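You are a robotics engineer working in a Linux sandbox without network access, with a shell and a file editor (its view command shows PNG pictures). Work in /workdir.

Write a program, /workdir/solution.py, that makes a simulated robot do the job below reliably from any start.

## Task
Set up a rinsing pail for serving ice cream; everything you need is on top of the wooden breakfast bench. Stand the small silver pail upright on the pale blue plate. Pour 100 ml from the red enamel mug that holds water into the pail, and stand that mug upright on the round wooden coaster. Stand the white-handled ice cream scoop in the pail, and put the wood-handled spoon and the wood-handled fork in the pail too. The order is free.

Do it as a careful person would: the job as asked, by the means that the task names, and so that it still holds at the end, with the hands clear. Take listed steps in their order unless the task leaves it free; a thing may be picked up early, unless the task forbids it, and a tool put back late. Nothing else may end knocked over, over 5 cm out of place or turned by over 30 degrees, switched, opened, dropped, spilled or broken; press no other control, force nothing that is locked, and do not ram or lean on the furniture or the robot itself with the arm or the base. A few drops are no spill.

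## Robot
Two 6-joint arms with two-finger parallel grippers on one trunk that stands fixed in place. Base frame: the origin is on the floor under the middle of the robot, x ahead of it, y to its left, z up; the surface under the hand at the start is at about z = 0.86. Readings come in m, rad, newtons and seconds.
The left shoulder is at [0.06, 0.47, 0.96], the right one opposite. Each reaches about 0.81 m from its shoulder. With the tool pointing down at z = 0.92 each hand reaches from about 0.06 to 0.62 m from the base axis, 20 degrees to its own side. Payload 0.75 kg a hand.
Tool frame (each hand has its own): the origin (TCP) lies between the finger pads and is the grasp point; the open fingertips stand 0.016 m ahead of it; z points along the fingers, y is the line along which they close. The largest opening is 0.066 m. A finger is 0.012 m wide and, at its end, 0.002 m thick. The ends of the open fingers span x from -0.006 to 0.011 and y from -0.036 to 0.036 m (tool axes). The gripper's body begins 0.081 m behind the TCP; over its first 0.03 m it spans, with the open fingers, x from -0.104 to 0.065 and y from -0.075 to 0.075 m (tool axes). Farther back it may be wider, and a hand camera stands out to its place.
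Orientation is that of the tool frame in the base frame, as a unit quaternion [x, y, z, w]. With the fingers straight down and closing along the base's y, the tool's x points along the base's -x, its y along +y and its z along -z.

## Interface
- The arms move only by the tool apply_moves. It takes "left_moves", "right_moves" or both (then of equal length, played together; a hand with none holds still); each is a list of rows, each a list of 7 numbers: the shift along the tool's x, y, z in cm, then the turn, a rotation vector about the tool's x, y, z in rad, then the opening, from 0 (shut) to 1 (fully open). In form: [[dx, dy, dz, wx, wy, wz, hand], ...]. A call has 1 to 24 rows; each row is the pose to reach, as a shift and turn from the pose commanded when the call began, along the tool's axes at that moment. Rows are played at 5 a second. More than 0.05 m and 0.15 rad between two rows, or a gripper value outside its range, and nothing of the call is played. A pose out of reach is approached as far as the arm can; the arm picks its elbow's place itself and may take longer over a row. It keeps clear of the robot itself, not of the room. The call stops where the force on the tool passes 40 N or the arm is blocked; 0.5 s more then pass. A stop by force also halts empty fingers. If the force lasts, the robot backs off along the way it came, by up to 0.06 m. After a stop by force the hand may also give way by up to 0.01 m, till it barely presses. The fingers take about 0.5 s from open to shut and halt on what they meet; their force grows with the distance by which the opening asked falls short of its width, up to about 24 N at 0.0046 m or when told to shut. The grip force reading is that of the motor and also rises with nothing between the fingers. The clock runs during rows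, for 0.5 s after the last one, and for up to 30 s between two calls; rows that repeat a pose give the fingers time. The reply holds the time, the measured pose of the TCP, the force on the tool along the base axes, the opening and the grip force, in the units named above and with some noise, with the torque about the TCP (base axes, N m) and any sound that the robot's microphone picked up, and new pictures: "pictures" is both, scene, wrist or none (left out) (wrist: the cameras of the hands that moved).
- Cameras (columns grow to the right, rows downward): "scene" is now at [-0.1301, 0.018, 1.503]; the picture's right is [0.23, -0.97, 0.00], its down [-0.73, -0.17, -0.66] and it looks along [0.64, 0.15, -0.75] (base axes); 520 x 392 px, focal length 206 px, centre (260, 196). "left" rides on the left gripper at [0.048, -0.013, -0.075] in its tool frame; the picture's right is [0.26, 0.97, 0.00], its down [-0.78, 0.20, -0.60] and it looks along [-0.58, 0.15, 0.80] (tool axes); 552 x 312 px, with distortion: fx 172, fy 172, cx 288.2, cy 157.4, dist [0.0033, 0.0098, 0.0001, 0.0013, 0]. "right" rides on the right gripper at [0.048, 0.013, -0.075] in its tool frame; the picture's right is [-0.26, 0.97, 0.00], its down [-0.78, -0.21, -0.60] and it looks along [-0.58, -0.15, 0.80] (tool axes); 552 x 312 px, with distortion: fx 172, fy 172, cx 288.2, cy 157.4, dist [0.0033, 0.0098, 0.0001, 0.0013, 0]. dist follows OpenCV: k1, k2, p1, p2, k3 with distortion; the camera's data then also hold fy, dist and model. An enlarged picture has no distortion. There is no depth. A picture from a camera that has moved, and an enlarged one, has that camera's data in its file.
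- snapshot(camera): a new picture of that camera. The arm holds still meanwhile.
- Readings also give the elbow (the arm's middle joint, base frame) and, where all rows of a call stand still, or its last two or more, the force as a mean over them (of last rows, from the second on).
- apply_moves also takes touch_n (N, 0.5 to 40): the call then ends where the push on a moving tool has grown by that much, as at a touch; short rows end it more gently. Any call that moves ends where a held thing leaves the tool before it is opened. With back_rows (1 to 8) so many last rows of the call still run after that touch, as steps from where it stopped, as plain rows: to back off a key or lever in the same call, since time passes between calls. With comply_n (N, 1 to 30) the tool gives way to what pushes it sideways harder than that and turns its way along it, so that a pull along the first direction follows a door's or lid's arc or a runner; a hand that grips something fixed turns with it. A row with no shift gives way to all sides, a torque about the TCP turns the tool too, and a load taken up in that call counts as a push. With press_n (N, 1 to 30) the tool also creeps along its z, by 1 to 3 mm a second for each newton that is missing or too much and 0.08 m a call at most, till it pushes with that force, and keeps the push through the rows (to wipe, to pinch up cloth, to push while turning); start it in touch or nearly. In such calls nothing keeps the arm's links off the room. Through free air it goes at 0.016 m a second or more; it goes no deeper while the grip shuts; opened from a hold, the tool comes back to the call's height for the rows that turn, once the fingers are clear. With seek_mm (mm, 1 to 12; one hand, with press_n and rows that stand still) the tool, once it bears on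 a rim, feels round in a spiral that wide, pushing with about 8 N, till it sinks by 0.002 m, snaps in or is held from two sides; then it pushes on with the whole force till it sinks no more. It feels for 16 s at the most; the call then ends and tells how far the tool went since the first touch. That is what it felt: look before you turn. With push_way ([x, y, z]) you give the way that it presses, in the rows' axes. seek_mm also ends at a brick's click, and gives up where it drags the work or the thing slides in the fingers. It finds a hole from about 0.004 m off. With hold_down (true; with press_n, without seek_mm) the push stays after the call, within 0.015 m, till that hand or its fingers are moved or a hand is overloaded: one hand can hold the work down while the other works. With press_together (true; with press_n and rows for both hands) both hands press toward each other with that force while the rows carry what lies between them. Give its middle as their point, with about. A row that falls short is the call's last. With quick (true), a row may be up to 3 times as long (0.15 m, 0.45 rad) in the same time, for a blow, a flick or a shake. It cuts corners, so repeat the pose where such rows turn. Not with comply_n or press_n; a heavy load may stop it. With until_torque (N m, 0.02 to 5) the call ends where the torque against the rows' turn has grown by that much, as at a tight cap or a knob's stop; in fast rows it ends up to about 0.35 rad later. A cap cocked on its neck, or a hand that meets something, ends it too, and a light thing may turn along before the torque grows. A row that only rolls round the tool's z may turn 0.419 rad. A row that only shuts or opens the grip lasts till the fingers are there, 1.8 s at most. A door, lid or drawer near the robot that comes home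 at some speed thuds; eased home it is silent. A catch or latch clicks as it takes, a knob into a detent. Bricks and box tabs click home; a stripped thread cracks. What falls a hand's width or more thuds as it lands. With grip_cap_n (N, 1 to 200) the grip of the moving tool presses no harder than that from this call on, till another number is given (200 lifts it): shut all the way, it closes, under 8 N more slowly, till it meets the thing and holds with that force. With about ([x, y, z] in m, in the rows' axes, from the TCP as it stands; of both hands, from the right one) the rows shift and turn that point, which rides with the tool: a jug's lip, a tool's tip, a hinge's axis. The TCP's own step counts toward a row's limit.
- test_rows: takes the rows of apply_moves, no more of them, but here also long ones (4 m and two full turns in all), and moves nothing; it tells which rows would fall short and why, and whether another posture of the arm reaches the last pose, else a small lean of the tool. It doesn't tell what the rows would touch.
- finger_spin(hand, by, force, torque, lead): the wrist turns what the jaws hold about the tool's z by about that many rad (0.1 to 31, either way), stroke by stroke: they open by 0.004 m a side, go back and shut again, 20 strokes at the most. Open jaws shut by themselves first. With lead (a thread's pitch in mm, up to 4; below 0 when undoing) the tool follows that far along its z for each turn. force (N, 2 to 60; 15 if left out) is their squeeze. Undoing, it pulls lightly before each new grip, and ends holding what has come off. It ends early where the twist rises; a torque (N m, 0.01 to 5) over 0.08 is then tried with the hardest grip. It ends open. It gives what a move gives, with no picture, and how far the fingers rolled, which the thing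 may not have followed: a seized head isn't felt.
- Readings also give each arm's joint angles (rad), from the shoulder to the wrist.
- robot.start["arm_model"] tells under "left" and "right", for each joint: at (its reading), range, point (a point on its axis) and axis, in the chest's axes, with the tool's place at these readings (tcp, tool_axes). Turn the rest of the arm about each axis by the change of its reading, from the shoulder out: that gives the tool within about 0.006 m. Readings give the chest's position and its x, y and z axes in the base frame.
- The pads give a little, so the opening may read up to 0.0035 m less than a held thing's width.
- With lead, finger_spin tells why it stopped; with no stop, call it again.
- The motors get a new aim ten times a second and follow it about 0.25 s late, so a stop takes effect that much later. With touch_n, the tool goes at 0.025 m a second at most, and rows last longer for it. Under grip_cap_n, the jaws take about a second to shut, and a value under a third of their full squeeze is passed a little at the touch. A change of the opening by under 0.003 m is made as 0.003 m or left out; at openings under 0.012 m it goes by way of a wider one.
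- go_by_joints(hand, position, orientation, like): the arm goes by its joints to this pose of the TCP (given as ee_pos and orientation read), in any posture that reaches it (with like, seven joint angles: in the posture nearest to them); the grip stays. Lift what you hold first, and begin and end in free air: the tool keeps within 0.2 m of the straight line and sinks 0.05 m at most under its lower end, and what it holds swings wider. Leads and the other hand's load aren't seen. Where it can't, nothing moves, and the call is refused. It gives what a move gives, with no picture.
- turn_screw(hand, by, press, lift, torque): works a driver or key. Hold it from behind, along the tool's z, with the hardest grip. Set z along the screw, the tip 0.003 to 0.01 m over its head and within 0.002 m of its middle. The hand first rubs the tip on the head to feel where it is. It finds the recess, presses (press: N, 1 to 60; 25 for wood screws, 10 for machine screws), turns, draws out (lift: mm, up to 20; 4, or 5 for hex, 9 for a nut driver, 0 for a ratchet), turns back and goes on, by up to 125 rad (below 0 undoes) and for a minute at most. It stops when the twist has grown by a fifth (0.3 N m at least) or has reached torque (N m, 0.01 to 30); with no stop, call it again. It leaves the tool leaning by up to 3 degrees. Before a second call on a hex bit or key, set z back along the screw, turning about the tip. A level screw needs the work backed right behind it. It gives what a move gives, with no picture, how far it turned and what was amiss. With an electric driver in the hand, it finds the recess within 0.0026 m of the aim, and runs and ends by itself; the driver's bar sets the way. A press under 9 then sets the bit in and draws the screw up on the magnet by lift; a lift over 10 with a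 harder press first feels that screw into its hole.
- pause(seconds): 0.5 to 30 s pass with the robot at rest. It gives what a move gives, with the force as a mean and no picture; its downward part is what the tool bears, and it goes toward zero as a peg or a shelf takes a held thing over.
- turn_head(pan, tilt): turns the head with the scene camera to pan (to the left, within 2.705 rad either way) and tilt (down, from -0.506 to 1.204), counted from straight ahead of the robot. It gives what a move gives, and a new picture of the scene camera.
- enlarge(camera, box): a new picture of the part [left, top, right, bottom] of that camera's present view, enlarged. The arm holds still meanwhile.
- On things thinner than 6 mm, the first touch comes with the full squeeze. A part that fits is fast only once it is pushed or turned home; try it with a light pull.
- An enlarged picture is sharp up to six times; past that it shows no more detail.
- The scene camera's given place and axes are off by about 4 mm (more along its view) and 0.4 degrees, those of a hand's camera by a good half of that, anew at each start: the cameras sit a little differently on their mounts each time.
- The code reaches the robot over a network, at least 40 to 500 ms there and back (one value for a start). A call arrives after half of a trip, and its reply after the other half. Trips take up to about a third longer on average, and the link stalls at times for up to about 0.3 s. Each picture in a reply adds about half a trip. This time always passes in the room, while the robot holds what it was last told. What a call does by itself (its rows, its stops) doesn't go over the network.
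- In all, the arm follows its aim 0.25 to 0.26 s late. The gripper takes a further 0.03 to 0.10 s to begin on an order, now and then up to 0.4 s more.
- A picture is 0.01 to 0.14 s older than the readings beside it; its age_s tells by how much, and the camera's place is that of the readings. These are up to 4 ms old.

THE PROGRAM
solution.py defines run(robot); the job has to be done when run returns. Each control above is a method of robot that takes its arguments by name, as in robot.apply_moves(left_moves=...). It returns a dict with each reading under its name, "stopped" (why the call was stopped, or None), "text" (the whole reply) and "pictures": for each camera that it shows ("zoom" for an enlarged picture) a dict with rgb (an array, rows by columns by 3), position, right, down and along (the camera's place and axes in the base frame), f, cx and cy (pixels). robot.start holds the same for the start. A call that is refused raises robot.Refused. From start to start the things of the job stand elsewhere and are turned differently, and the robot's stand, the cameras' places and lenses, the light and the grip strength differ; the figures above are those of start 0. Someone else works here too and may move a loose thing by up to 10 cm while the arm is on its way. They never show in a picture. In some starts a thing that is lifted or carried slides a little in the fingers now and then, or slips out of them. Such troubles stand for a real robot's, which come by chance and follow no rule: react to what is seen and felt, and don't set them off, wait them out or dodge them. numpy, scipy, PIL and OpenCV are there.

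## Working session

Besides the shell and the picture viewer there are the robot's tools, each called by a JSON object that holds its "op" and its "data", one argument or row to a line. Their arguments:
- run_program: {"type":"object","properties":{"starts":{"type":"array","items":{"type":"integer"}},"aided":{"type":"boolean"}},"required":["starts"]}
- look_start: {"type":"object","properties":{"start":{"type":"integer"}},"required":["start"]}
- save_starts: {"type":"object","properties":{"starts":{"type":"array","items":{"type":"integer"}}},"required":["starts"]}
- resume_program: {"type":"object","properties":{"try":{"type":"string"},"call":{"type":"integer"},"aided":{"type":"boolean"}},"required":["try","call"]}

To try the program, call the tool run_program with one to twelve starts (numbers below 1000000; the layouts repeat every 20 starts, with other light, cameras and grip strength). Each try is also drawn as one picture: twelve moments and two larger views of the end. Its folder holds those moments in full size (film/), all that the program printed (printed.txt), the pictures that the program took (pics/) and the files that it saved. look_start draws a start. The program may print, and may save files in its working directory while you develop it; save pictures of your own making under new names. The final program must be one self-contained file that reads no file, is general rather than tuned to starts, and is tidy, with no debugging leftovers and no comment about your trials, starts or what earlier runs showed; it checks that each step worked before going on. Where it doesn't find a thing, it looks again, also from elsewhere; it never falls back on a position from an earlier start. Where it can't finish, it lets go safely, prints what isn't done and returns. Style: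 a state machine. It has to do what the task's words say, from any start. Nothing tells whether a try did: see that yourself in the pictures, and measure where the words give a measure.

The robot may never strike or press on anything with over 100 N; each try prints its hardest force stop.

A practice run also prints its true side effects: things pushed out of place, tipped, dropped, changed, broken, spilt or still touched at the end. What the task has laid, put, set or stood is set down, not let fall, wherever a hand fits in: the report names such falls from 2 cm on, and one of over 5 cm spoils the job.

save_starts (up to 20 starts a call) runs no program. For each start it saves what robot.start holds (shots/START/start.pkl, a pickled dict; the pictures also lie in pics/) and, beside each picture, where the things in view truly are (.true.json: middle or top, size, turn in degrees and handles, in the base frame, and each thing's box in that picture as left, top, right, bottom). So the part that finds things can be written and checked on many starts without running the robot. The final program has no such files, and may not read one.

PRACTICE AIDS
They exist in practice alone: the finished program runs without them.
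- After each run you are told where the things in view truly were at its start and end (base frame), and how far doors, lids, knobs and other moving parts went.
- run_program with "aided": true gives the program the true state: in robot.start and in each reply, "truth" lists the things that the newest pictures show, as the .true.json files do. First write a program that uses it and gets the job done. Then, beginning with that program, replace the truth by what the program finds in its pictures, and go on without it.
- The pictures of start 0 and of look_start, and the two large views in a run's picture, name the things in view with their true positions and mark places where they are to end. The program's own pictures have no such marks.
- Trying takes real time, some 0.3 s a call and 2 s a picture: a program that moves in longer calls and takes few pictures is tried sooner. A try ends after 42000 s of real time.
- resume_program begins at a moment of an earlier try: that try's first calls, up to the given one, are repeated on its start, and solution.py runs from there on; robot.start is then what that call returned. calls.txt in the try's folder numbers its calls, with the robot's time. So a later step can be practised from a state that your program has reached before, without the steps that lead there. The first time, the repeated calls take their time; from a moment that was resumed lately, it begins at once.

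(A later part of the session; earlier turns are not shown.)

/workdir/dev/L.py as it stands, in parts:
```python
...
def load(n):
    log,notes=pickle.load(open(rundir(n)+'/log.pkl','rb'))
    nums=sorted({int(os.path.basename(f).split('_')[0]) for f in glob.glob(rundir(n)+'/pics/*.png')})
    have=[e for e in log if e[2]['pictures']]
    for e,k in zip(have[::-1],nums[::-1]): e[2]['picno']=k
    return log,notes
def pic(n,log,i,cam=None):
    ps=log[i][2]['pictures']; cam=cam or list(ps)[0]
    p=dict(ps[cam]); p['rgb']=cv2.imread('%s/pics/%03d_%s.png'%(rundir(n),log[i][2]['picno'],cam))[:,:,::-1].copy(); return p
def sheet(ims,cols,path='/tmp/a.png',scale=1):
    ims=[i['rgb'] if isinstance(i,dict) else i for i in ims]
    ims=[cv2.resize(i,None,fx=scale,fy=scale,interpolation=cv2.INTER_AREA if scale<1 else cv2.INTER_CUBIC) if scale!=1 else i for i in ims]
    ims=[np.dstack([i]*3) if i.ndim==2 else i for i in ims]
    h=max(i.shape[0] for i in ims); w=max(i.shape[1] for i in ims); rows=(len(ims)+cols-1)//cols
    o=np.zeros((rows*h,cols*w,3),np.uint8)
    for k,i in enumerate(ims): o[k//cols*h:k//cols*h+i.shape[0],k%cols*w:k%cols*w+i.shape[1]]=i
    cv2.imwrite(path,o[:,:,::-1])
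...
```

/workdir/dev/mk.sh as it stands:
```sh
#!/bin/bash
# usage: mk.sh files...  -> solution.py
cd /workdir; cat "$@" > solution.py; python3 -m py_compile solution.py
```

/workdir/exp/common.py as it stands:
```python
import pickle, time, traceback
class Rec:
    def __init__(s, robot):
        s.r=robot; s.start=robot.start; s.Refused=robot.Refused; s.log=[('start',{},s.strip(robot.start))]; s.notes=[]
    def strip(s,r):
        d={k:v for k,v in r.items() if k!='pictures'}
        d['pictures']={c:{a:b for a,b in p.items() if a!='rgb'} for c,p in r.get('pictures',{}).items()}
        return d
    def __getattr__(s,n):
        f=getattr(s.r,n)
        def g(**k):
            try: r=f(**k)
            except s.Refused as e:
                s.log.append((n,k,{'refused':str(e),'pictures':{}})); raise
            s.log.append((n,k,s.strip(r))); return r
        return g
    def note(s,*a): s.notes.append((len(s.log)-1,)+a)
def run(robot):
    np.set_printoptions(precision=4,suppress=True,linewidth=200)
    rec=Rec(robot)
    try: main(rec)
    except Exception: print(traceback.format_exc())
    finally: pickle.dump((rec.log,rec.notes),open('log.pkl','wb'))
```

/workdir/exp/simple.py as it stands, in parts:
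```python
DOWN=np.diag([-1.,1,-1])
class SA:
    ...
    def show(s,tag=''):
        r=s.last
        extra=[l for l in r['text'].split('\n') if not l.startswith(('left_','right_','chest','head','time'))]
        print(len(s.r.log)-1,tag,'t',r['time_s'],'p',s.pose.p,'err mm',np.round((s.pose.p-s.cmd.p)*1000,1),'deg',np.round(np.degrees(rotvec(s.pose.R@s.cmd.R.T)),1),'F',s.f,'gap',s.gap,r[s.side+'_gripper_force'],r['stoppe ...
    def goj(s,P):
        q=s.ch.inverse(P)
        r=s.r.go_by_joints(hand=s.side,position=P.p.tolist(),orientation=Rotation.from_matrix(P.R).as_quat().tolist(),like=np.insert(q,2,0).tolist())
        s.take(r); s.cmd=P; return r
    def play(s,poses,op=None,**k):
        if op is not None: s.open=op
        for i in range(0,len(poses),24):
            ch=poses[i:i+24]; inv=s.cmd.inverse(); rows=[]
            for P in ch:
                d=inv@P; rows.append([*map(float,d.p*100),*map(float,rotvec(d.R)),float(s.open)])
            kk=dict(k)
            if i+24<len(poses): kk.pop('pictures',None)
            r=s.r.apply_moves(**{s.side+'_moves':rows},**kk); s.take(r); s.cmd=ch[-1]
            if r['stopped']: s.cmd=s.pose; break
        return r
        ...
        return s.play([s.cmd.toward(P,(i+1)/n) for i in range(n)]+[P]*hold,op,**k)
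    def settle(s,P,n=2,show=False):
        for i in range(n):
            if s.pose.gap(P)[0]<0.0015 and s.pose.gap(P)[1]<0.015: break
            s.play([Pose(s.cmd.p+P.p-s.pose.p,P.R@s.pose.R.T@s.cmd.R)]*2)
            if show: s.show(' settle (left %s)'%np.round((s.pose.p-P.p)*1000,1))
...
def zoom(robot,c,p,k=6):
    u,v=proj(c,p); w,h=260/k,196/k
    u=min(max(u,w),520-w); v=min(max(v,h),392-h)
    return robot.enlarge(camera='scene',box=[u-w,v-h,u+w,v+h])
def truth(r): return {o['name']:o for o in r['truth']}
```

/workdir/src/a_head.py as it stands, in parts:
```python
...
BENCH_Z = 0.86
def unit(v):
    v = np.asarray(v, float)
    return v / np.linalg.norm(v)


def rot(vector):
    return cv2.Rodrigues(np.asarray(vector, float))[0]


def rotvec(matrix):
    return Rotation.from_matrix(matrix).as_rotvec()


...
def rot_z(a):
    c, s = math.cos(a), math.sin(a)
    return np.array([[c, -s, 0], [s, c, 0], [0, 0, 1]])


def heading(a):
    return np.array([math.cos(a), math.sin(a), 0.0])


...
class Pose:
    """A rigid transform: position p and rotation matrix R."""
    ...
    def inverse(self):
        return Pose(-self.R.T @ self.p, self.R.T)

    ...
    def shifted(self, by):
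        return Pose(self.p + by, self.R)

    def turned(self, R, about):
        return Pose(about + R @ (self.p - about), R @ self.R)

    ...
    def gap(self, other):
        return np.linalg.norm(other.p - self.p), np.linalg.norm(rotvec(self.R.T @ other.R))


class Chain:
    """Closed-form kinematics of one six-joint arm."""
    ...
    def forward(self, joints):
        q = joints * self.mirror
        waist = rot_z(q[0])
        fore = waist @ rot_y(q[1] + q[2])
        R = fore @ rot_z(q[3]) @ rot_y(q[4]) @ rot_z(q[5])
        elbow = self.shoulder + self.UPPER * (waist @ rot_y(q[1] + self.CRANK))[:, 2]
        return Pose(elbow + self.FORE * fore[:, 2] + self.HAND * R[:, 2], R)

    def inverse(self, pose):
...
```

View /tmp/a.png

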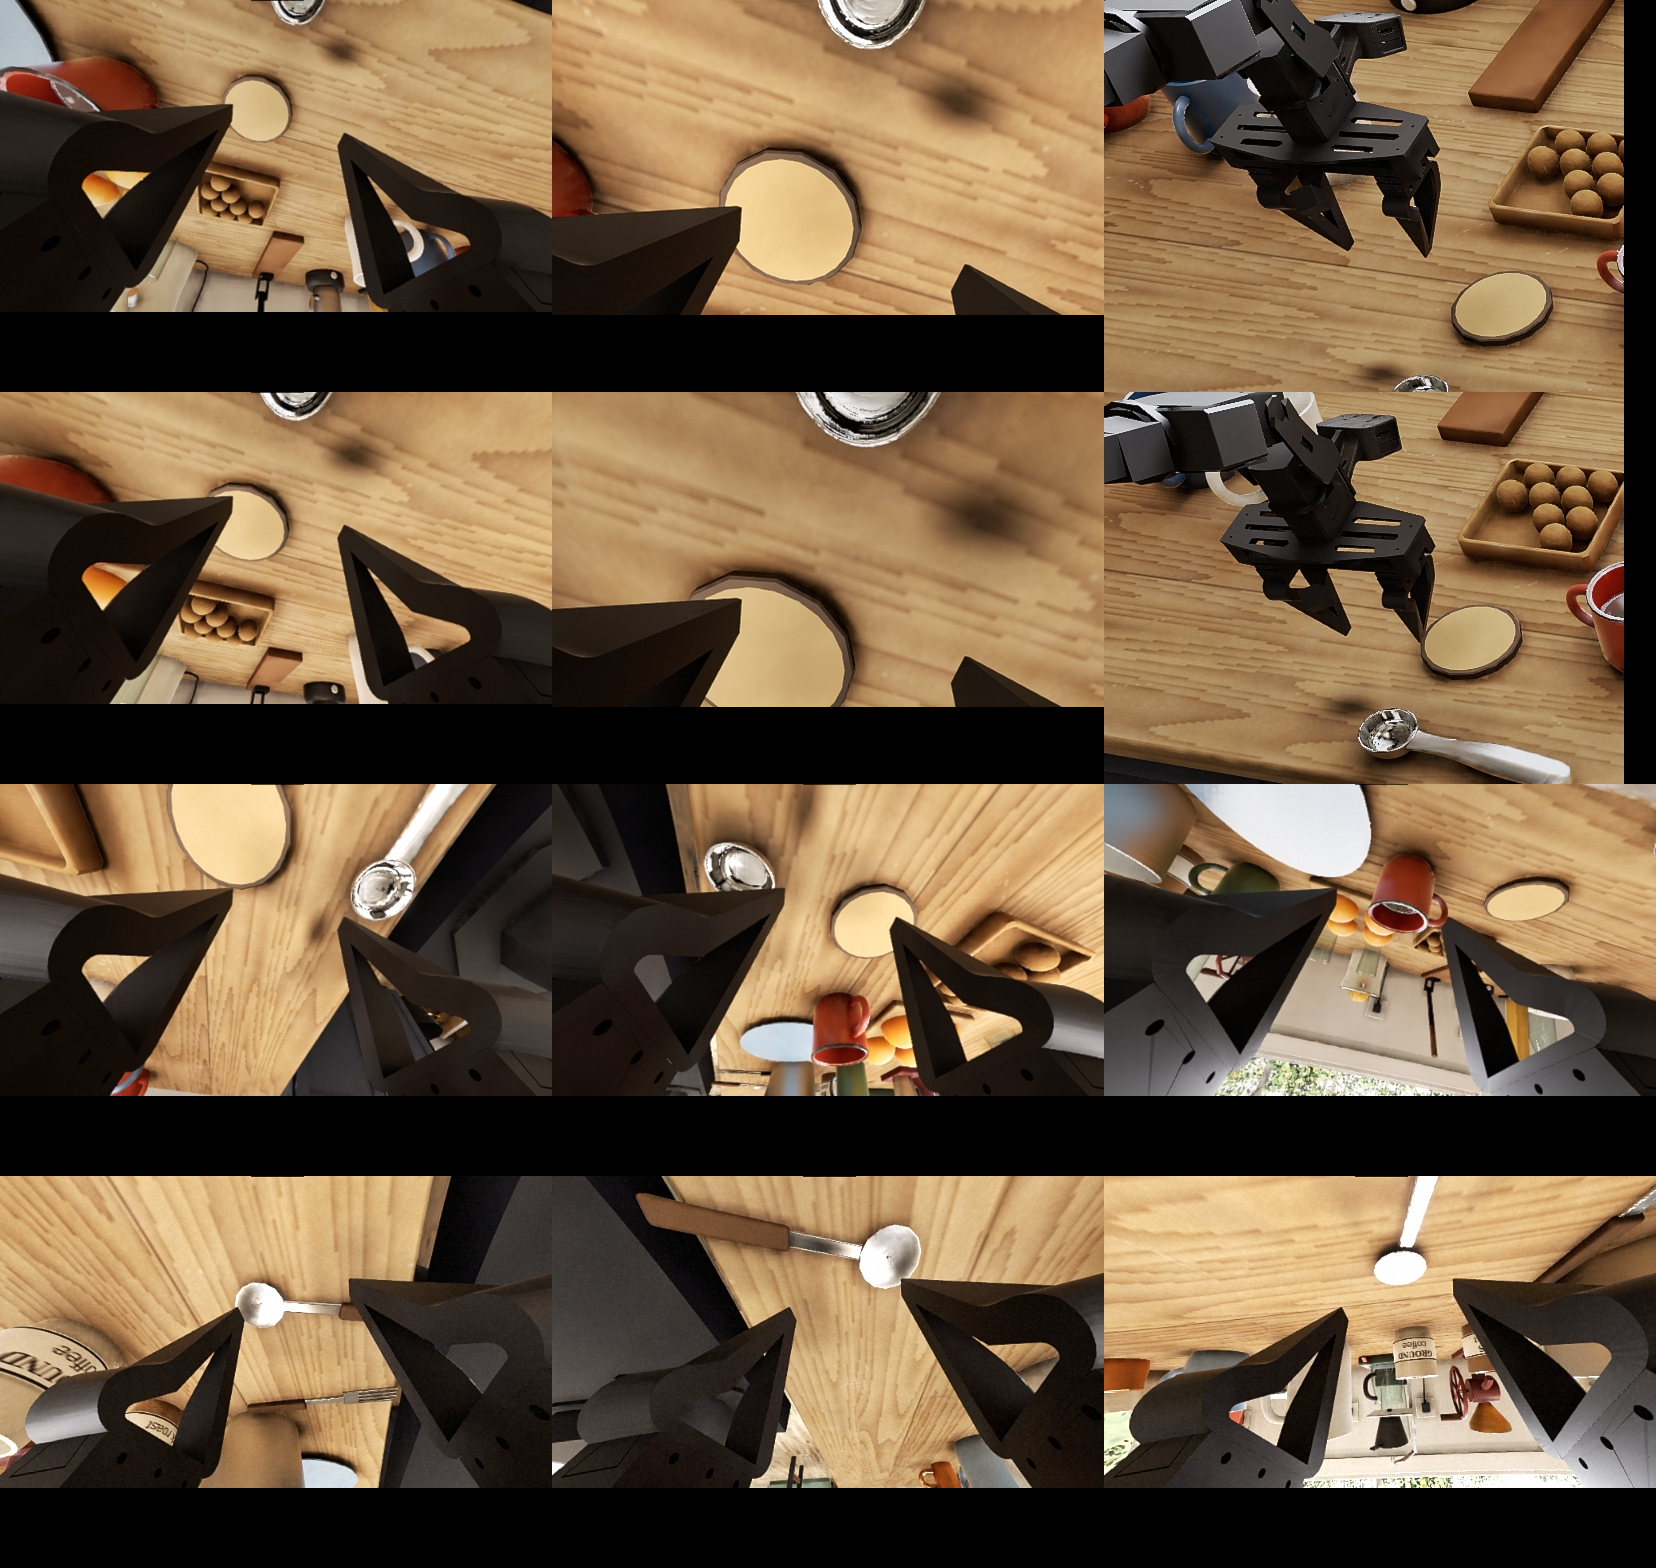

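```bash
cd /workdir; cat > src/b_view.py <<'E'


class View:
    """One picture with its camera model."""

    def __init__(self, picture):
        self.rgb = np.ascontiguousarray(picture["rgb"], np.uint8)
        u, _, vt = np.linalg.svd(np.array([picture["right"], picture["down"], picture["along"]], float).T)
        self.pose = Pose(picture["position"], u @ vt)
        self.f = float(picture["f"])
        self.centre = np.array([picture["cx"], picture["cy"]], float) - 0.5
        self.size = np.array(self.rgb.shape[1::-1])
        if picture.get("dist") is not None:
            K = np.array([[self.f, 0, self.centre[0]], [0, self.f, self.centre[1]], [0, 0, 1]])
            self.rgb = cv2.undistort(self.rgb, K, np.asarray(picture["dist"], float))

    def project(self, points):
        c = (np.asarray(points) - self.pose.p) @ self.pose.R
        return self.centre + self.f * c[..., :2] / np.maximum(c[..., 2:], 1e-4)

    def rays(self, pixels):
        xy = (np.asarray(pixels, float) - self.centre) / self.f
        return np.concatenate([xy, np.ones(xy.shape[:-1] + (1,))], -1) @ self.pose.R.T

    def at_height(self, pixels, z):
        d = self.rays(pixels)
        return self.pose.p + d * (z - self.pose.p[2]) / d[..., 2:]

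    def shows(self, pixels, margin=1):
        return np.all((pixels >= margin) & (pixels <= self.size - 1 - margin), -1)

    def sample(self, pixels, image=None):
        uv = np.clip(pixels, -1e4, 1e4).astype(np.float32)
        return cv2.remap(self.rgb if image is None else image, uv[..., 0], uv[..., 1], cv2.INTER_LINEAR,
                         borderMode=cv2.BORDER_REPLICATE)


class Grid:
    """A level raster over the bench; rows run along x and columns along y."""

    def __init__(self, x0, x1, y0, y1, step):
        self.origin, self.step = np.array([x0, y0]), step
        self.shape = (int(round((x1 - x0) / step)), int(round((y1 - y0) / step)))

    def place(self, row, column, z):
        row, column = np.broadcast_arrays(row, column)
        return np.stack([self.origin[0] + row * self.step, self.origin[1] + column * self.step,
                         np.full(row.shape, z)], -1)

    def cell(self, point):
        return (np.asarray(point)[..., :2] - self.origin) / self.step

    def points(self, z):
        return self.place(np.arange(self.shape[0])[:, None], np.arange(self.shape[1])[None], z)

    def plan(self, view, z):
        """The picture as seen from straight above at height z, and where it is valid."""
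        pixels = view.project(self.points(z))
        return view.sample(pixels), view.shows(pixels)


def blur(image, sigma):
    return cv2.GaussianBlur(image.astype(np.float32), (0, 0), sigma)


def disc(radius):
    return cv2.getStructuringElement(cv2.MORPH_ELLIPSE, (2 * radius + 1,) * 2)
E
cat > dev/reg.py <<'E'
import sys; sys.path.insert(0,'/workdir/dev')
from L import *
exec(open('/workdir/src/a_head.py').read()); exec(open('/workdir/src/b_view.py').read())
import time
def woodish(rgb):
    hsv=cv2.cvtColor(cv2.GaussianBlur(rgb,(0,0),1),cv2.COLOR_RGB2HSV)
    return (hsv[...,0]>=8)&(hsv[...,0]<=28)&(hsv[...,1]>45)&(hsv[...,1]<190)&(hsv[...,2]>75)
def grain(rgb,valid):
    m=cv2.erode((woodish(rgb)&valid).astype(np.uint8),disc(3)).astype(np.float32)
    g=np.log(rgb[...,1:].mean(-1)+10)
    d=blur(g*m,1.0)/(blur(m,1.0)+1e-4)-blur(g*m,3.5)/(blur(m,3.5)+1e-4)
    d=d*m
    return (d/np.sqrt(blur(d*d,6)+0.004**2)).astype(np.float32),m
def register(view,scene,tcp,dbg=None):
    read=view.pose
    foot=view.at_height(view.project(tcp),BENCH_Z)
    c=tcp[:2]+np.clip(foot[:2]-tcp[:2],-0.1,0.1)*0.7
    G=Grid(c[0]-0.17,c[0]+0.17,c[1]-0.2,c[1]+0.2,0.001)
    ref=np.zeros(G.shape,np.float32); rm=np.zeros(G.shape,np.float32)
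    for v in scene:
        rgb,ok=G.plan(v,BENCH_Z)
        if ok.any():
            g,m=grain(rgb,ok); ref+=g; rm+=m
    ref/=np.maximum(rm,1)
    x=np.zeros(6)
    def posed(x): return read.turned(rot(x[3:]),tcp).shifted(x[:3])
    rng=np.random.default_rng(0)
    for it,S in enumerate((36,8,3)):
        view.pose=posed(x)
        rgb,ok=G.plan(view,BENCH_Z); g,m=grain(rgb,ok)
        H=18; A=[];B=[];Q=[]
        for r in range(H+S,G.shape[0]-H-S,14):
            for cc in range(H+S,G.shape[1]-H-S,14):
                if m[r-H:r+H+1,cc-H:cc+H+1].mean()<0.75: continue
                s=cv2.matchTemplate(ref[r-H-S:r+H+S+1,cc-H-S:cc+H+S+1],g[r-H:r+H+1,cc-H:cc+H+1],cv2.TM_CCORR)/(2*H+1)**2
                i,j=np.unravel_index(s.argmax(),s.shape)
                if s[i,j]<0.3 or not(0<i<2*S and 0<j<2*S): continue
                di=0.5*(s[i-1,j]-s[i+1,j])/(s[i-1,j]-2*s[i,j]+s[i+1,j]); dj=0.5*(s[i,j-1]-s[i,j+1])/(s[i,j-1]-2*s[i,j]+s[i,j+1])
                A.append((r,cc));B.append((r+i+di-S,cc+j+dj-S));Q.append(s[i,j])
        if len(A)<6: return None
        A=G.place(*np.array(A).T,BENCH_Z);B=G.place(*np.array(B).T,BENCH_Z)
        pix=view.project(A)
        def res(x):
            view.pose=posed(x); return (view.at_height(pix,BENCH_Z)-B)[:,:2]/[0.0006,0.0012]
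        prior=np.array([0.012]*3+[0.06]*3)
        if it==0:
            r0=res(x); J=np.stack([(res(x+1e-5*e)-r0)/1e-5 for e in np.eye(6)],-1)
            best=(-1,None)
            for k in range(400):
                ids=rng.choice(len(A),3,replace=False); Jk=J[ids].reshape(-1,6)
                xk=-np.linalg.solve(Jk.T@Jk+np.diag(4/prior**2),Jk.T@r0[ids].ravel())
                n=np.exp(-0.5*(res(xk)**2).sum(1)/9).sum()
                if n>best[0]: best=(n,xk)
            x=best[1]
        sol=least_squares(lambda x:np.r_[res(x).ravel(),x/prior],x,loss='cauchy',f_scale=2 if it==0 else 1,x_scale=prior); x=sol.x
        inl=(np.linalg.norm(res(x),axis=1)<2)
    sd=np.sqrt(np.diag(np.linalg.inv(sol.jac.T@sol.jac)))
    if dbg is not None: dbg.append(np.clip(np.dstack([ref,g,g])*50+128,0,255).astype(np.uint8))
    return x,inl.sum(),len(inl),sd
if __name__=='__main__':
    n=int(sys.argv[1]); log,notes=load(n)
    scene=[View(pic(n,log,k[0])) for k in notes if k[1]=='mosaic']; dbg=[]
    for k in notes:
        if k[1] in('hand','handzoom'):
            i=k[0]
            while k[2]+'_ee_pos' not in log[i][2]: i-=1
            tcp=np.array(log[i][2][k[2]+'_ee_pos']); t=time.time()
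            R=Rotation.from_quat(log[i][2][k[2]+'_orientation']).as_matrix()
            o=register(View(pic(n,log,k[0])),scene,tcp,dbg)
            if o is None: print(k,'none'); continue
            x=o[0]
            print(k,np.round(tcp,2),'mm',np.round(x[:3]*1000,1),'deg',np.round(np.degrees(x[3:]),1),'tool deg',np.round(np.degrees(x[3:]@R),1),o[1:3],np.round(o[3][:3]*1000,1),round(time.time()-t,2))
    sheet(dbg[:8],4)
E
python3 dev/reg.py 3 | sed 's/np.int64//'
```

```text
(11, 'hand', 'left') [0.35 0.5  1.  ] mm [-3.3 -3.4  0.5] deg [-2.2 -3.9  2.4] tool deg [ 2.2 -3.9 -2.3] ((261), 265) [0.1 0.3 0.2] 0.68
(12, 'handzoom', 'left') [0.35 0.5  1.  ] mm [-3.1 -2.8  0.3] deg [-2.3 -3.8  2.4] tool deg [ 2.3 -3.8 -2.4] ((128), 128) [0.5 0.5 0.3] 0.47
(15, 'hand', 'left') [0.35 0.5  0.94] mm [-3.2 -2.7  1.1] deg [-1.9 -3.9  2.9] tool deg [ 1.9 -3.9 -2.9] ((202), 203) [0.1 0.2 0.1] 0.53
(16, 'handzoom', 'left') [0.35 0.5  0.94] mm [-2.7 -2.4  0.9] deg [-1.9 -3.5  3. ] tool deg [ 1.9 -3.5 -2.9] ((62), 62) [0.8 0.6 0.3] 0.39
(21, 'hand', 'left') [0.35 0.5  0.94] mm [-4.5 -3.   1.2] deg [-2.1 -3.8  3. ] tool deg [ 3.9  1.9 -3. ] ((188), 188) [0.2 0.2 0.2] 0.36
(25, 'hand', 'left') [0.35 0.5  0.94] mm [-2.7 -4.6  0.7] deg [-1.8 -4.1  2.9] tool deg [-4.  -2.2 -2.9] ((160), 163) [0.2 0.2 0.3] 0.37
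(29, 'hand', 'left') [0.33 0.3  1.  ] mm [-6.6 -9.5  1.2] deg [-4.3 -1.6  2.4] tool deg [ 4.3 -1.5 -2.4] ((126), 128) [0.4 0.4 0.4] 0.37
(33, 'hand', 'left') [0.33 0.3  1.  ] mm [-14.5  -9.5   0.9] deg [-4.9  0.2  0.6] tool deg [ 3.7  0.2 -3.3] ((133), 137) [0.2 0.4 0.4] 0.5
(38, 'hand', 'left') [ 0.33 -0.    1.02] mm [ -7.5 -11.2   0.9] deg [-4.7  0.5  0.6] tool deg [ 2.9 -3.7 -0.6] ((178), 181) [0.3 0.3 0.3] 0.46
(43, 'hand', 'left') [ 0.33 -0.    1.02] mm [-10.  -16.7   0.7] deg [-3.  -0.8  3.4] tool deg [-0.8 -3.  -3.4] ((39), 53) [0.9 1.1 1.2] 0.48
(49, 'hand', 'right') [ 0.33 -0.4   1.  ] mm [ 5.7 -6.7  1.7] deg [-3.9 -0.4  5.5] tool deg [ 3.9 -0.4 -5.5] ((333), 333) [0.1 0.2 0.2] 0.55
(50, 'handzoom', 'right') [ 0.33 -0.4   1.  ] mm [ 6.1 -6.4  1.6] deg [-4.  -0.2  5.5] tool deg [ 4.  -0.2 -5.5] ((200), 200) [0.4 0.4 0.3] 0.44
(55, 'hand', 'right') [ 0.33 -0.4   0.92] mm [ 5.5 -6.4  2.1] deg [-3.5 -0.4  6.5] tool deg [ 3.6 -0.4 -6.5] ((228), 228) [0.1 0.1 0.1] 0.45
(56, 'handzoom', 'right') [ 0.33 -0.4   0.92] mm [ 5.5 -6.3  2. ] deg [-3.5 -0.3  6.5] tool deg [ 3.5 -0.3 -6.5] ((68), 68) [0.5 0.4 0.4] 0.32
(60, 'hand', 'right') [ 0.33 -0.25  0.92] mm [ 8.1 -1.1  1.4] deg [-2.9 -1.5  6.3] tool deg [ 1.7  2.7 -6.3] ((167), 167) [0.2 0.2 0.2] 0.53
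(66, 'hand', 'right') [ 0.33 -0.25  0.92] mm [ 1.7 -2.9  0.6] deg [-3.2 -1.5  6.4] tool deg [-1.4 -3.3 -6.3] ((194), 195) [0.1 0.2 0.2] 0.46
(71, 'hand', 'right') [ 0.33 -0.25  0.92] mm [10.4 -0.2  6.2] deg [-2.2  2.2  7.1] tool deg [-2.2  2.1 -7.1] ((38), 51) [0.3 0.7 0.4] 0.57
(76, 'hand', 'right') [0.33 0.   1.02] mm [ 4.5 -0.4  0. ] deg [-2.3 -2.6  3.4] tool deg [ 3.4  0.6 -3.4] ((87), 93) [0.5 0.5 0.4] 0.42
```

```bash
cd /workdir; python3 - <<'E'
s=open('exp/simple.py').read()
s=s.replace("if r['stopped']: s.cmd=s.pose; break","if r['stopped'] or 'out of reach' in r['text']: s.cmd=s.pose; break")
s=s.replace("if not l.startswith(('left_','right_','chest','head','time'))]","if not l.startswith(('left_','right_','chest','head','time','stop')) and 'joints allow' not in l]")
s=s.replace("    def settle(","""    def joints(s,P,**k):
        a=s.ch.inverse(s.cmd); b=s.ch.inverse(P)
        for n in range(1,200):
            ps=[s.ch.forward(a+(b-a)*i/n) for i in range(n+1)]
            if all(g[0]<0.04 and g[1]<0.14 for g in (x.gap(y) for x,y in zip(ps,ps[1:]))): break
        return s.play(ps[1:]+[P],**k)
    def settle(""")
s+='''
def survey(robot,L,R):
    L.goj(Pose([0.12,0.74,1.2],rot_z(1.35)@DOWN))
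    R.goj(Pose([0.12,-0.74,1.2],rot_z(-1.35)@DOWN))
    c=robot.turn_head(pan=0.2,tilt=0.9)['pictures']['scene']; robot.note('scene')
    for y in (0.6,0.3,0.05,-0.2,-0.42):
        zoom(robot,c,[0.36,y,0.86],c['f']**-1*900); robot.note('mosaic')
    return c
'''
open('exp/simple.py','w').write(s)
E
cat > exp/e2.py <<'E'
def main(robot):
    L=SA(robot,'left'); R=SA(robot,'right'); T=truth(robot.start)
    c=survey(robot,L,R)
    zoom(robot,c,np.array(T['enamel camping mug']['centre'])+[0,0,0.02],9); robot.note('mug')
    x0=T['ice pail']['centre'][0]; rng=np.random.default_rng(1)
    out=[]
    for A,s in ((L,1),(R,-1)):
        n=0
        while n<32:
            p=np.array([rng.uniform(0.2,0.45),s*rng.uniform(-0.2,0.6),rng.uniform(1.04,1.12)])
            Rm=rot(heading(rng.uniform(0,6.28))*rng.uniform(0,1.4))@rot_z(rng.uniform(-3.14,3.14))@DOWN
            P=Pose(p,Rm); q=A.ch.inverse(P)
            if q is None or (q<Chain.LOW+0.2).any() or (q>Chain.HIGH-0.15).any() or q[4]<0.3 or q[2]<0.55 or abs(q[3])>1.6: continue
            d=Rm@unit([-0.5,0,0.85])
            if d[2]>-0.6: continue
            h=p+d*(0.86-p[2])/d[2]
            if not x0-0.16<h[0]<x0+0.02: continue
            a=A.ch.inverse(A.cmd); mid=[A.ch.forward(a+(q-a)*t).p for t in np.linspace(0,1,12)]
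            if min(m[2] for m in mid)<1.03 or max(m[0] for m in mid)>0.47: continue
            n+=1
            A.joints(P); out.append((n,np.abs(A.q-q).max().round(2),A.last['stopped']))
            if np.abs(A.q-q).max()>0.3: A.goj(P)
            robot.snapshot(camera=A.side); robot.note('hand',A.side,a,q)
        A.goj(Pose([0.12,0.74*s,1.2],rot_z(1.35*s)@DOWN))
    print([o for o in out if o[1]>0.1 or o[2]])
E
dev/mk.sh src/a_head.py exp/common.py exp/simple.py exp/e2.py
```

```text
(no output)
```

{"op": "run_program", "data": {
  "starts": [2,3,4],
  "aided": true
}}

```text
start 2: the program ran to its end; ended at 337 s after 153 calls; force stops 0; side effects: none; picture: runs/004_start2/film.png
truly, at the start (base frame, m): ice pail middle [0.43, 0.02, 0.91], turned 90.0 degrees; dessert plate middle [0.39, 0.2, 0.866], turned 90.0 degrees; enamel camping mug middle [0.4, 0.394, 0.897], turned 102.0 degrees; birch coaster middle [0.368, 0.621, 0.864], turned 27.0 degrees; ice cream scoop middle [0.271, 0.45, 0.873], turned 95.0 degrees; wood-handled spoon middle [0.322, -0.143, 0.864], turned 83.0 degrees; wood-handled fork middle [0.336, -0.045, 0.864], turned 90.0 degrees; enamel water jug middle [0.573, -0.38, 0.945], turned -150.0 degrees; halved orange middle [0.558, 0.345, 0.892], turned -150.0 degrees; halved orange middle [0.558, 0.255, 0.892], turned 170.0 degrees; batter jug middle [0.583, -0.618, 0.92], turned -110.0 degrees; walnut middle [0.538, 0.482, 0.881], turned 130.0 degrees; walnut middle [0.568, 0.466, 0.881], turned -20.0 degrees; walnut middle [0.566, 0.501, 0.881], turned 80.0 degrees; small cutting board middle [0.6, 0.3, 0.867], turned 90.0 degrees; walnut middle [0.599, 0.483, 0.881], turned -170.0 degrees
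truly, at the end (base frame, m): ice pail middle [0.43, 0.02, 0.91], turned 90.0 degrees; dessert plate middle [0.39, 0.2, 0.866], turned 90.0 degrees; enamel camping mug middle [0.4, 0.394, 0.897], turned 102.0 degrees; birch coaster middle [0.368, 0.621, 0.864], turned 27.0 degrees; ice cream scoop middle [0.271, 0.45, 0.873], turned 95.0 degrees; wood-handled spoon middle [0.322, -0.143, 0.864], turned 83.0 degrees; wood-handled fork middle [0.336, -0.045, 0.864], turned 90.0 degrees
truly, parts that move: breakfast bench third top drawer slides from 0 (shut) to 710 (open) mm: 0 at the start, 0 to 0 on the way, 0 at the end
[]

start 3: the program ran to its end; ended at 362 s after 153 calls; force stops 0; side effects: none; picture: runs/004_start3/film.png
truly, at the start (base frame, m): ice pail middle [0.43, -0.08, 0.91], turned 90.0 degrees; dessert plate middle [0.39, 0.1, 0.866], turned 90.0 degrees; enamel camping mug middle [0.43, 0.298, 0.897], turned 90.0 degrees; birch coaster middle [0.434, 0.498, 0.864], turned -70.0 degrees; ice cream scoop middle [0.298, 0.314, 0.873], turned 108.0 degrees; wood-handled spoon middle [0.301, -0.308, 0.864], turned 154.0 degrees; wood-handled fork middle [0.336, -0.145, 0.864], turned 90.0 degrees; halved orange middle [0.558, 0.245, 0.892], turned -150.0 degrees; halved orange middle [0.558, 0.155, 0.892], turned 170.0 degrees; stoneware mug middle [0.561, -0.025, 0.905], turned -120.0 degrees; coffee bean jar middle [0.57, -0.15, 0.903], turned -90.0 degrees; walnut middle [0.538, 0.382, 0.881], turned 130.0 degrees; walnut middle [0.568, 0.366, 0.881], turned -20.0 degrees; small cutting board middle [0.6, 0.2, 0.867], turned 90.0 degrees; walnut middle [0.566, 0.401, 0.881], turned 80.0 degrees; ground coffee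 jar middle [0.57, -0.28, 0.903], turned -90.0 degrees
truly, at the end (base frame, m): ice pail middle [0.43, -0.08, 0.91], turned 90.0 degrees; dessert plate middle [0.39, 0.1, 0.866], turned 90.0 degrees; enamel camping mug middle [0.43, 0.298, 0.897], turned 90.0 degrees; birch coaster middle [0.434, 0.498, 0.864], turned -70.0 degrees; ice cream scoop middle [0.298, 0.314, 0.873], turned 108.0 degrees; wood-handled spoon middle [0.301, -0.308, 0.864], turned 154.0 degrees; wood-handled fork middle [0.336, -0.145, 0.864], turned 90.0 degrees
truly, parts that move: coffee brewer switch turns from 0 (shut) to 50 (open) degrees: -0 at the start, -0 to -0 on the way, -0 at the end; breakfast bench third top drawer slides from 0 (shut) to 710 (open) mm: 0 at the start, 0 to 0 on the way, 0 at the end
[]

start 4: the program ran to its end; ended at 342 s after 156 calls; force stops 0; side effects: none; picture: runs/004_start4/film.png
truly, at the start (base frame, m): ice pail middle [0.38, 0.02, 0.91], turned 90.0 degrees; dessert plate middle [0.34, 0.2, 0.866], turned 90.0 degrees; enamel camping mug middle [0.368, 0.408, 0.897], turned -64.0 degrees; birch coaster middle [0.361, 0.622, 0.864], turned 75.0 degrees; ice cream scoop middle [0.255, 0.466, 0.873], turned -86.0 degrees; wood-handled spoon middle [0.218, 0.002, 0.864], turned 2.0 degrees; wood-handled fork middle [0.271, -0.147, 0.864], turned -82.0 degrees; enamel water jug middle [0.523, -0.38, 0.945], turned -150.0 degrees; batter jug middle [0.533, -0.618, 0.92], turned -110.0 degrees; walnut middle [0.488, 0.482, 0.881], turned 130.0 degrees; halved orange middle [0.508, 0.345, 0.892], turned -150.0 degrees; walnut middle [0.518, 0.466, 0.881], turned -20.0 degrees; walnut middle [0.516, 0.501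, 0.881], turned 80.0 degrees; walnut middle [0.549, 0.483, 0.881], turned -170.0 degrees; halved orange middle [0.508, 0.255, 0.892], turned 170.0 degrees; walnut middle [0.548, 0.518, 0.881], turned -70.0 degrees
truly, at the end (base frame, m): ice pail middle [0.38, 0.02, 0.91], turned 90.0 degrees; dessert plate middle [0.34, 0.2, 0.866], turned 90.0 degrees; enamel camping mug middle [0.368, 0.408, 0.897], turned -64.0 degrees; birch coaster middle [0.361, 0.622, 0.864], turned 75.0 degrees; ice cream scoop middle [0.255, 0.466, 0.873], turned -86.0 degrees; wood-handled spoon middle [0.218, 0.002, 0.864], turned 2.0 degrees; wood-handled fork middle [0.271, -0.147, 0.864], turned -82.0 degrees
truly, parts that move: coffee mill crank turns from 0 (shut) to 360 (open) degrees: 0 at the start, 0 to 0 on the way, 0 at the end; breakfast bench third top drawer slides from 0 (shut) to 710 (open) mm: 0 at the start, 0 to 0 on the way, 0 at the end; waffle iron lid turns from 0 (shut) to 100 (open) degrees: -0 at the start, -0 to -0 on the way, -0 at the end
[]
```

```bash
cd /workdir
cat > dev/cal1.py <<'E'
exec(open('/workdir/dev/reg.py').read().split("if __name__")[0])
out={}
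for d in sorted(glob.glob('/workdir/runs/004_*')):
    log,notes=load(d)
    scene=[View(pic(d,log,k[0])) for k in notes if k[1]=='mosaic']
    for k in notes:
        if k[1]=='hand':
            i=k[0]; s=k[2]
            while s+'_ee_pos' not in log[i][2]: i-=1
            r=log[i][2]; tcp=np.array(r[s+'_ee_pos'])
            R=Rotation.from_quat(r[s+'_orientation']).as_matrix()
            o=register(View(pic(d,log,k[0])),scene,tcp)
            out.setdefault((d[-6:],s),[]).append(dict(q=np.delete(r[s+'_joint angles'],2),p=tcp,R=R,o=o,a=k[3],qc=k[4]))
pickle.dump(out,open('/workdir/dev/cal.pkl','wb'))
for k,v in out.items(): print(k,[(int(e['o'][1]),e['o'][2]) if e['o'] else None for e in v])
E
python3 dev/cal1.py
```

```text
('start2', 'left') [(153, 153), (200, 208), (144, 146), (87, 93), (135, 138), (53, 55), (82, 82), (138, 139), (245, 247), (94, 97), (179, 182), (200, 202), (124, 129), (124, 126), (189, 191), (115, 117), (173, 177), (105, 105), (109, 111), (78, 79), (101, 105), (124, 127), (137, 139), (123, 130), (115, 119), (178, 185), (95, 102), (222, 225), (137, 139), (94, 94), (141, 144), (173, 173)]
('start2', 'right') [(343, 345), (362, 364), (79, 85), (369, 374), (180, 184), (259, 269), (232, 234), (147, 153), (171, 184), (342, 342), (354, 363), (286, 291), (193, 193), (402, 405), (290, 293), (87, 88), (358, 361), (231, 234), (383, 388), (403, 407), (270, 272), (391, 391), (351, 356), (337, 345), (262, 263), (387, 388), (304, 310), (209, 216), (52, 52), (435, 439), (99, 99), (290, 293)]
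('start3', 'left') [(214, 218), (123, 130), (215, 228), (81, 91), (193, 205), (74, 77), (183, 188), (89, 90), (198, 205), (125, 128), (153, 158), (234, 238), (122, 130), (198, 203), (150, 155), (218, 219), (219, 222), (128, 136), (88, 95), (150, 154), (144, 153), (171, 173), (146, 150), (114, 114), (167, 173), (209, 210), (124, 128), (310, 313), (209, 221), (136, 139), (179, 193), (284, 287)]
('start3', 'right') [(249, 249), (305, 308), (117, 120), (338, 341), (190, 193), (165, 173), (223, 224), (176, 176), (146, 151), (280, 283), (309, 318), (216, 221), (203, 204), (351, 355), (242, 245), (95, 95), (325, 328), (217, 218), (354, 364), (380, 381), (224, 226), (386, 389), (338, 339), (269, 273), (236, 239), (398, 400), (269, 272), (174, 174), (81, 81), (314, 319), (100, 100), (251, 255)]
('start4', 'left') [(141, 143), (204, 208), (131, 137), (75, 75), (59, 60), (131, 135), (123, 124), (279, 279), (44, 46), (119, 122), (118, 123), (147, 149), (69, 71), (122, 125), (128, 128), (144, 147), (136, 147), (86, 89), (92, 94), (80, 82), (62, 66), (83, 89), (95, 97), (90, 91), (110, 110), (120, 122), (42, 43), (88, 91), (137, 142), (84, 86), (170, 172), (183, 194)]
('start4', 'right') [(288, 304), (185, 185), (339, 340), (217, 220), (403, 404), (245, 246), (209, 214), (412, 414), (212, 213), (244, 249), (226, 229), (349, 353), (366, 372), (247, 249), (370, 372), (299, 301), (161, 167), (391, 394), (290, 290), (427, 428), (338, 340), (314, 321), (361, 361), (305, 313), (230, 238), (128, 128), (295, 296), (279, 281), (319, 322), (274, 279), (157, 157), (256, 265)]
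```

```bash
cd /workdir; cat > dev/cal2.py <<'E'
exec(open('/workdir/dev/reg.py').read().split("if __name__")[0])
D=pickle.load(open('/workdir/dev/cal.pkl','rb'))
def jac(ch,q):
    P=ch.forward(q); J=np.zeros((6,6))
    for i in range(6):
        Q=ch.forward(q+1e-5*np.eye(6)[i]); J[:3,i]=(Q.p-P.p)/1e-5; J[3:,i]=rotvec(Q.R@P.R.T)/1e-5
    return J
def skew(v): return np.array([[0,-v[2],v[1]],[v[2],0,-v[0]],[-v[1],v[0],0]])
W=np.array([1e3]*3+[150]*3)
for k,v in D.items():
    ch=Chain(k[1]); print(k)
    Y=np.array([e['o'][0] for e in v]); print(' raw rms mm',np.sqrt((Y[:,:3]**2).mean(0))*1e3,'max',np.abs(Y[:,:3]).max(0)*1e3,'deg',np.degrees(np.sqrt((Y[:,3:]**2).mean(0))))
    F={}
    for e in v:
        J=jac(ch,e['q']); R=e['R']; Z=np.zeros((3,3))
        F.setdefault('off',[]).append(J)
        F.setdefault('tool',[]).append(np.block([[R,Z],[Z,R]]))
        d=e['p']-[0.35,0,0.86]
        F.setdefault('map',[]).append(np.c_[np.r_[np.eye(3),Z],np.r_[-skew(d),np.eye(3)],np.r_[d,0,0,0]])
        tau=-(J[2]+np.cross(J[3:].T,-0.1*R[:,2])[:,2])
        F.setdefault('grav',[]).append((J*tau)[:,1:5])
        F.setdefault('gsign',[]).append((J*np.tanh(tau/0.01))[:,3:5])
        F.setdefault('dir',[]).append(J*np.tanh((e['qc']-e['a'])/0.03))
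        F.setdefault('gain',[]).append(J*(e['q']-[0,0,1.3,0,1.3,0]))
        F.setdefault('sin',[]).append(np.c_[J*np.sin(e['q']),J*np.cos(e['q'])])
    for names in (['off'],['off','tool'],['off','tool','map'],['off','tool','map','grav'],['off','tool','map','grav','gsign'],['off','tool','map','grav','dir'],['off','tool','map','grav','gain'],['off','tool','map','grav','gsign','dir']):
        A=np.concatenate([np.array(F[n]) for n in names],2)*W[:,None]; A=A.reshape(-1,A.shape[2]); y=(Y*W).ravel()
        x=np.linalg.solve(A.T@A+np.eye(A.shape[1])/0.05**2,A.T@y); r=(y-A@x).reshape(-1,6)/W
        print('  ',names,'mm %.1f deg %.2f'%(np.sqrt((r[:,:3]**2).sum(1).mean())*1e3,np.degrees(np.sqrt((r[:,3:]**2).sum(1).mean()))))
    i=0
    for n in names:
        m=F[n][0].shape[1]; print('     ',n,np.round(x[i:i+m]*1000,1)); i+=m
E
python3 dev/cal2.py
```

```text
('start2', 'left')
 raw rms mm [5.9976 5.2286 6.296 ] max [11.1185  9.2696 11.4158] deg [1.9283 1.3482 1.2758]
   ['off'] mm 4.5 deg 0.73
   ['off', 'tool'] mm 3.3 deg 0.61
   ['off', 'tool', 'map'] mm 1.6 deg 0.34
   ['off', 'tool', 'map', 'grav'] mm 1.5 deg 0.32
   ['off', 'tool', 'map', 'grav', 'gsign'] mm 1.5 deg 0.32
   ['off', 'tool', 'map', 'grav', 'dir'] mm 1.5 deg 0.32
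   ['off', 'tool', 'map', 'grav', 'gain'] mm 1.5 deg 0.32
   ['off', 'tool', 'map', 'grav', 'gsign', 'dir'] mm 1.5 deg 0.32
      off [-2.3 -8.5 10.4 36.5 -4.9 11.2]
      tool [ -3.2  -1.9  -3.2   3.6   4.4 -12. ]
      map [ 6.5 -4.1 -1.9 -1.4  0.8 -1.7 15.5]
      grav [  8.1 -28.6  -1.6  30.3]
      gsign [-0.5 -0.5]
      dir [-0.7 -0.4 -0.8 -0.6  0.3  0.3]
('start2', 'right')
 raw rms mm [ 3.1666 10.6677  4.3554] max [ 8.218  14.9738  7.1625] deg [1.1274 1.3887 1.3618]
   ['off'] mm 4.9 deg 0.83
   ['off', 'tool'] mm 4.3 deg 0.73
   ['off', 'tool', 'map'] mm 1.5 deg 0.34
   ['off', 'tool', 'map', 'grav'] mm 1.5 deg 0.33
   ['off', 'tool', 'map', 'grav', 'gsign'] mm 1.4 deg 0.34
   ['off', 'tool', 'map', 'grav', 'dir'] mm 1.4 deg 0.33
   ['off', 'tool', 'map', 'grav', 'gain'] mm 1.4 deg 0.34
   ['off', 'tool', 'map', 'grav', 'gsign', 'dir'] mm 1.4 deg 0.34
      off [ -9.4  -9.2  13.1   8.7  27.2 -17.8]
      tool [ -0.6  -1.8  -3.7  -0.9   1.1 -19.4]
      map [ 8.2 -3.7 -1.2  0.8 -1.7 -1.8  9.3]
      grav [  5.4 -24.3 -23.9  -7.4]
      gsign [0.5 1. ]
      dir [ 0.8 -0.3  0.1 -0.1  0.2 -0.4]
('start3', 'left')
 raw rms mm [2.2526 4.631  4.6193] max [ 6.5677  8.7166 10.5373] deg [2.1117 1.7642 2.058 ]
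   ['off'] mm 3.2 deg 0.54
   ['off', 'tool'] mm 1.8 deg 0.49
   ['off', 'tool', 'map'] mm 1.0 deg 0.23
   ['off', 'tool', 'map', 'grav'] mm 0.9 deg 0.22
   ['off', 'tool', 'map', 'grav', 'gsign'] mm 0.9 deg 0.22
   ['off', 'tool', 'map', 'grav', 'dir'] mm 0.9 deg 0.22
   ['off', 'tool', 'map', 'grav', 'gain'] mm 0.9 deg 0.22
   ['off', 'tool', 'map', 'grav', 'gsign', 'dir'] mm 0.9 deg 0.22
      off [  7.5   2.  -15.2 -35.8  20.8  27.5]
      tool [  1.6  -2.6  -2.5  -1.4  -1.  -28.2]
      map [-2.6  2.8 -4.5  4.6 10.6 -3.2 -4.5]
      grav [-5.8 -1.2 10.6  5. ]
      gsign [ 0. -0.]
      dir [-0.4 -0.1  0.1 -0.1 -0.2 -0.2]
('start3', 'right')
 raw rms mm [1.5967 8.1804 4.4815] max [ 4.1771 12.2238  7.8319] deg [1.1086 1.5013 2.4915]
   ['off'] mm 4.1 deg 0.81
   ['off', 'tool'] mm 3.9 deg 0.76
   ['off', 'tool', 'map'] mm 0.7 deg 0.18
   ['off', 'tool', 'map', 'grav'] mm 0.7 deg 0.18
   ['off', 'tool', 'map', 'grav', 'gsign'] mm 0.7 deg 0.18
   ['off', 'tool', 'map', 'grav', 'dir'] mm 0.7 deg 0.18
   ['off', 'tool', 'map', 'grav', 'gain'] mm 0.7 deg 0.18
   ['off', 'tool', 'map', 'grav', 'gsign', 'dir'] mm 0.7 deg 0.18
      off [  5.2  13.2   1.  -12.1 -22.8 -20.8]
      tool [ -0.1  -0.6   3.2   2.7  -0.8 -21.2]
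      map [ -2.3   4.3   5.5   1.3 -13.9   0.   -6.8]
      grav [ 2.8 -0.4 11.7  5. ]
      gsign [ 0.5 -0.1]
      dir [-0.1  0.1  0.2 -0.4  0.1  0.1]
('start4', 'left')
 raw rms mm [9.1712 7.3347 7.4521] max [19.5743 13.6163 16.5136] deg [1.7297 2.2242 2.6511]
   ['off'] mm 7.9 deg 1.07
   ['off', 'tool'] mm 5.4 deg 0.96
   ['off', 'tool', 'map'] mm 2.0 deg 0.43
   ['off', 'tool', 'map', 'grav'] mm 1.9 deg 0.41
   ['off', 'tool', 'map', 'grav', 'gsign'] mm 1.9 deg 0.41
   ['off', 'tool', 'map', 'grav', 'dir'] mm 1.9 deg 0.41
   ['off', 'tool', 'map', 'grav', 'gain'] mm 1.9 deg 0.41
   ['off', 'tool', 'map', 'grav', 'gsign', 'dir'] mm 1.9 deg 0.41
      off [  9.4  14.9 -21.6 -40.6 -16.  -18.1]
      tool [-5.   3.7  3.4 -1.6 -0.  19.4]
      map [-15.3   1.9   0.1   4.1   1.7  -3.  -18. ]
      grav [-13.4  37.8 -18.5  -9.4]
      gsign [-0.  -0.5]
      dir [ 0.1 -0.7 -0.5  0.6 -0.4  0. ]
('start4', 'right')
 raw rms mm [9.6239 8.2562 9.1066] max [16.2033 14.5332 12.6946] deg [1.2526 1.2479 3.2865]
   ['off'] mm 6.0 deg 1.00
   ['off', 'tool'] mm 5.6 deg 0.78
   ['off', 'tool', 'map'] mm 1.4 deg 0.42
   ['off', 'tool', 'map', 'grav'] mm 1.4 deg 0.41
   ['off', 'tool', 'map', 'grav', 'gsign'] mm 1.4 deg 0.42
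   ['off', 'tool', 'map', 'grav', 'dir'] mm 1.4 deg 0.41
   ['off', 'tool', 'map', 'grav', 'gain'] mm 1.3 deg 0.40
   ['off', 'tool', 'map', 'grav', 'gsign', 'dir'] mm 1.4 deg 0.42
      off [  2.8   2.4   5.8   0.3   2.  -34.6]
      tool [ -2.4  -0.1   4.6  -2.5   4.7 -33.7]
      map [ -4.4   2.    7.4   7.   -8.3  -7.  -18.5]
      grav [14.1 15.3 16.4  0.6]
      gsign [1.2 0.7]
      dir [-0.3 -0.7 -0.4 -0.4  0.1 -0.2]
```

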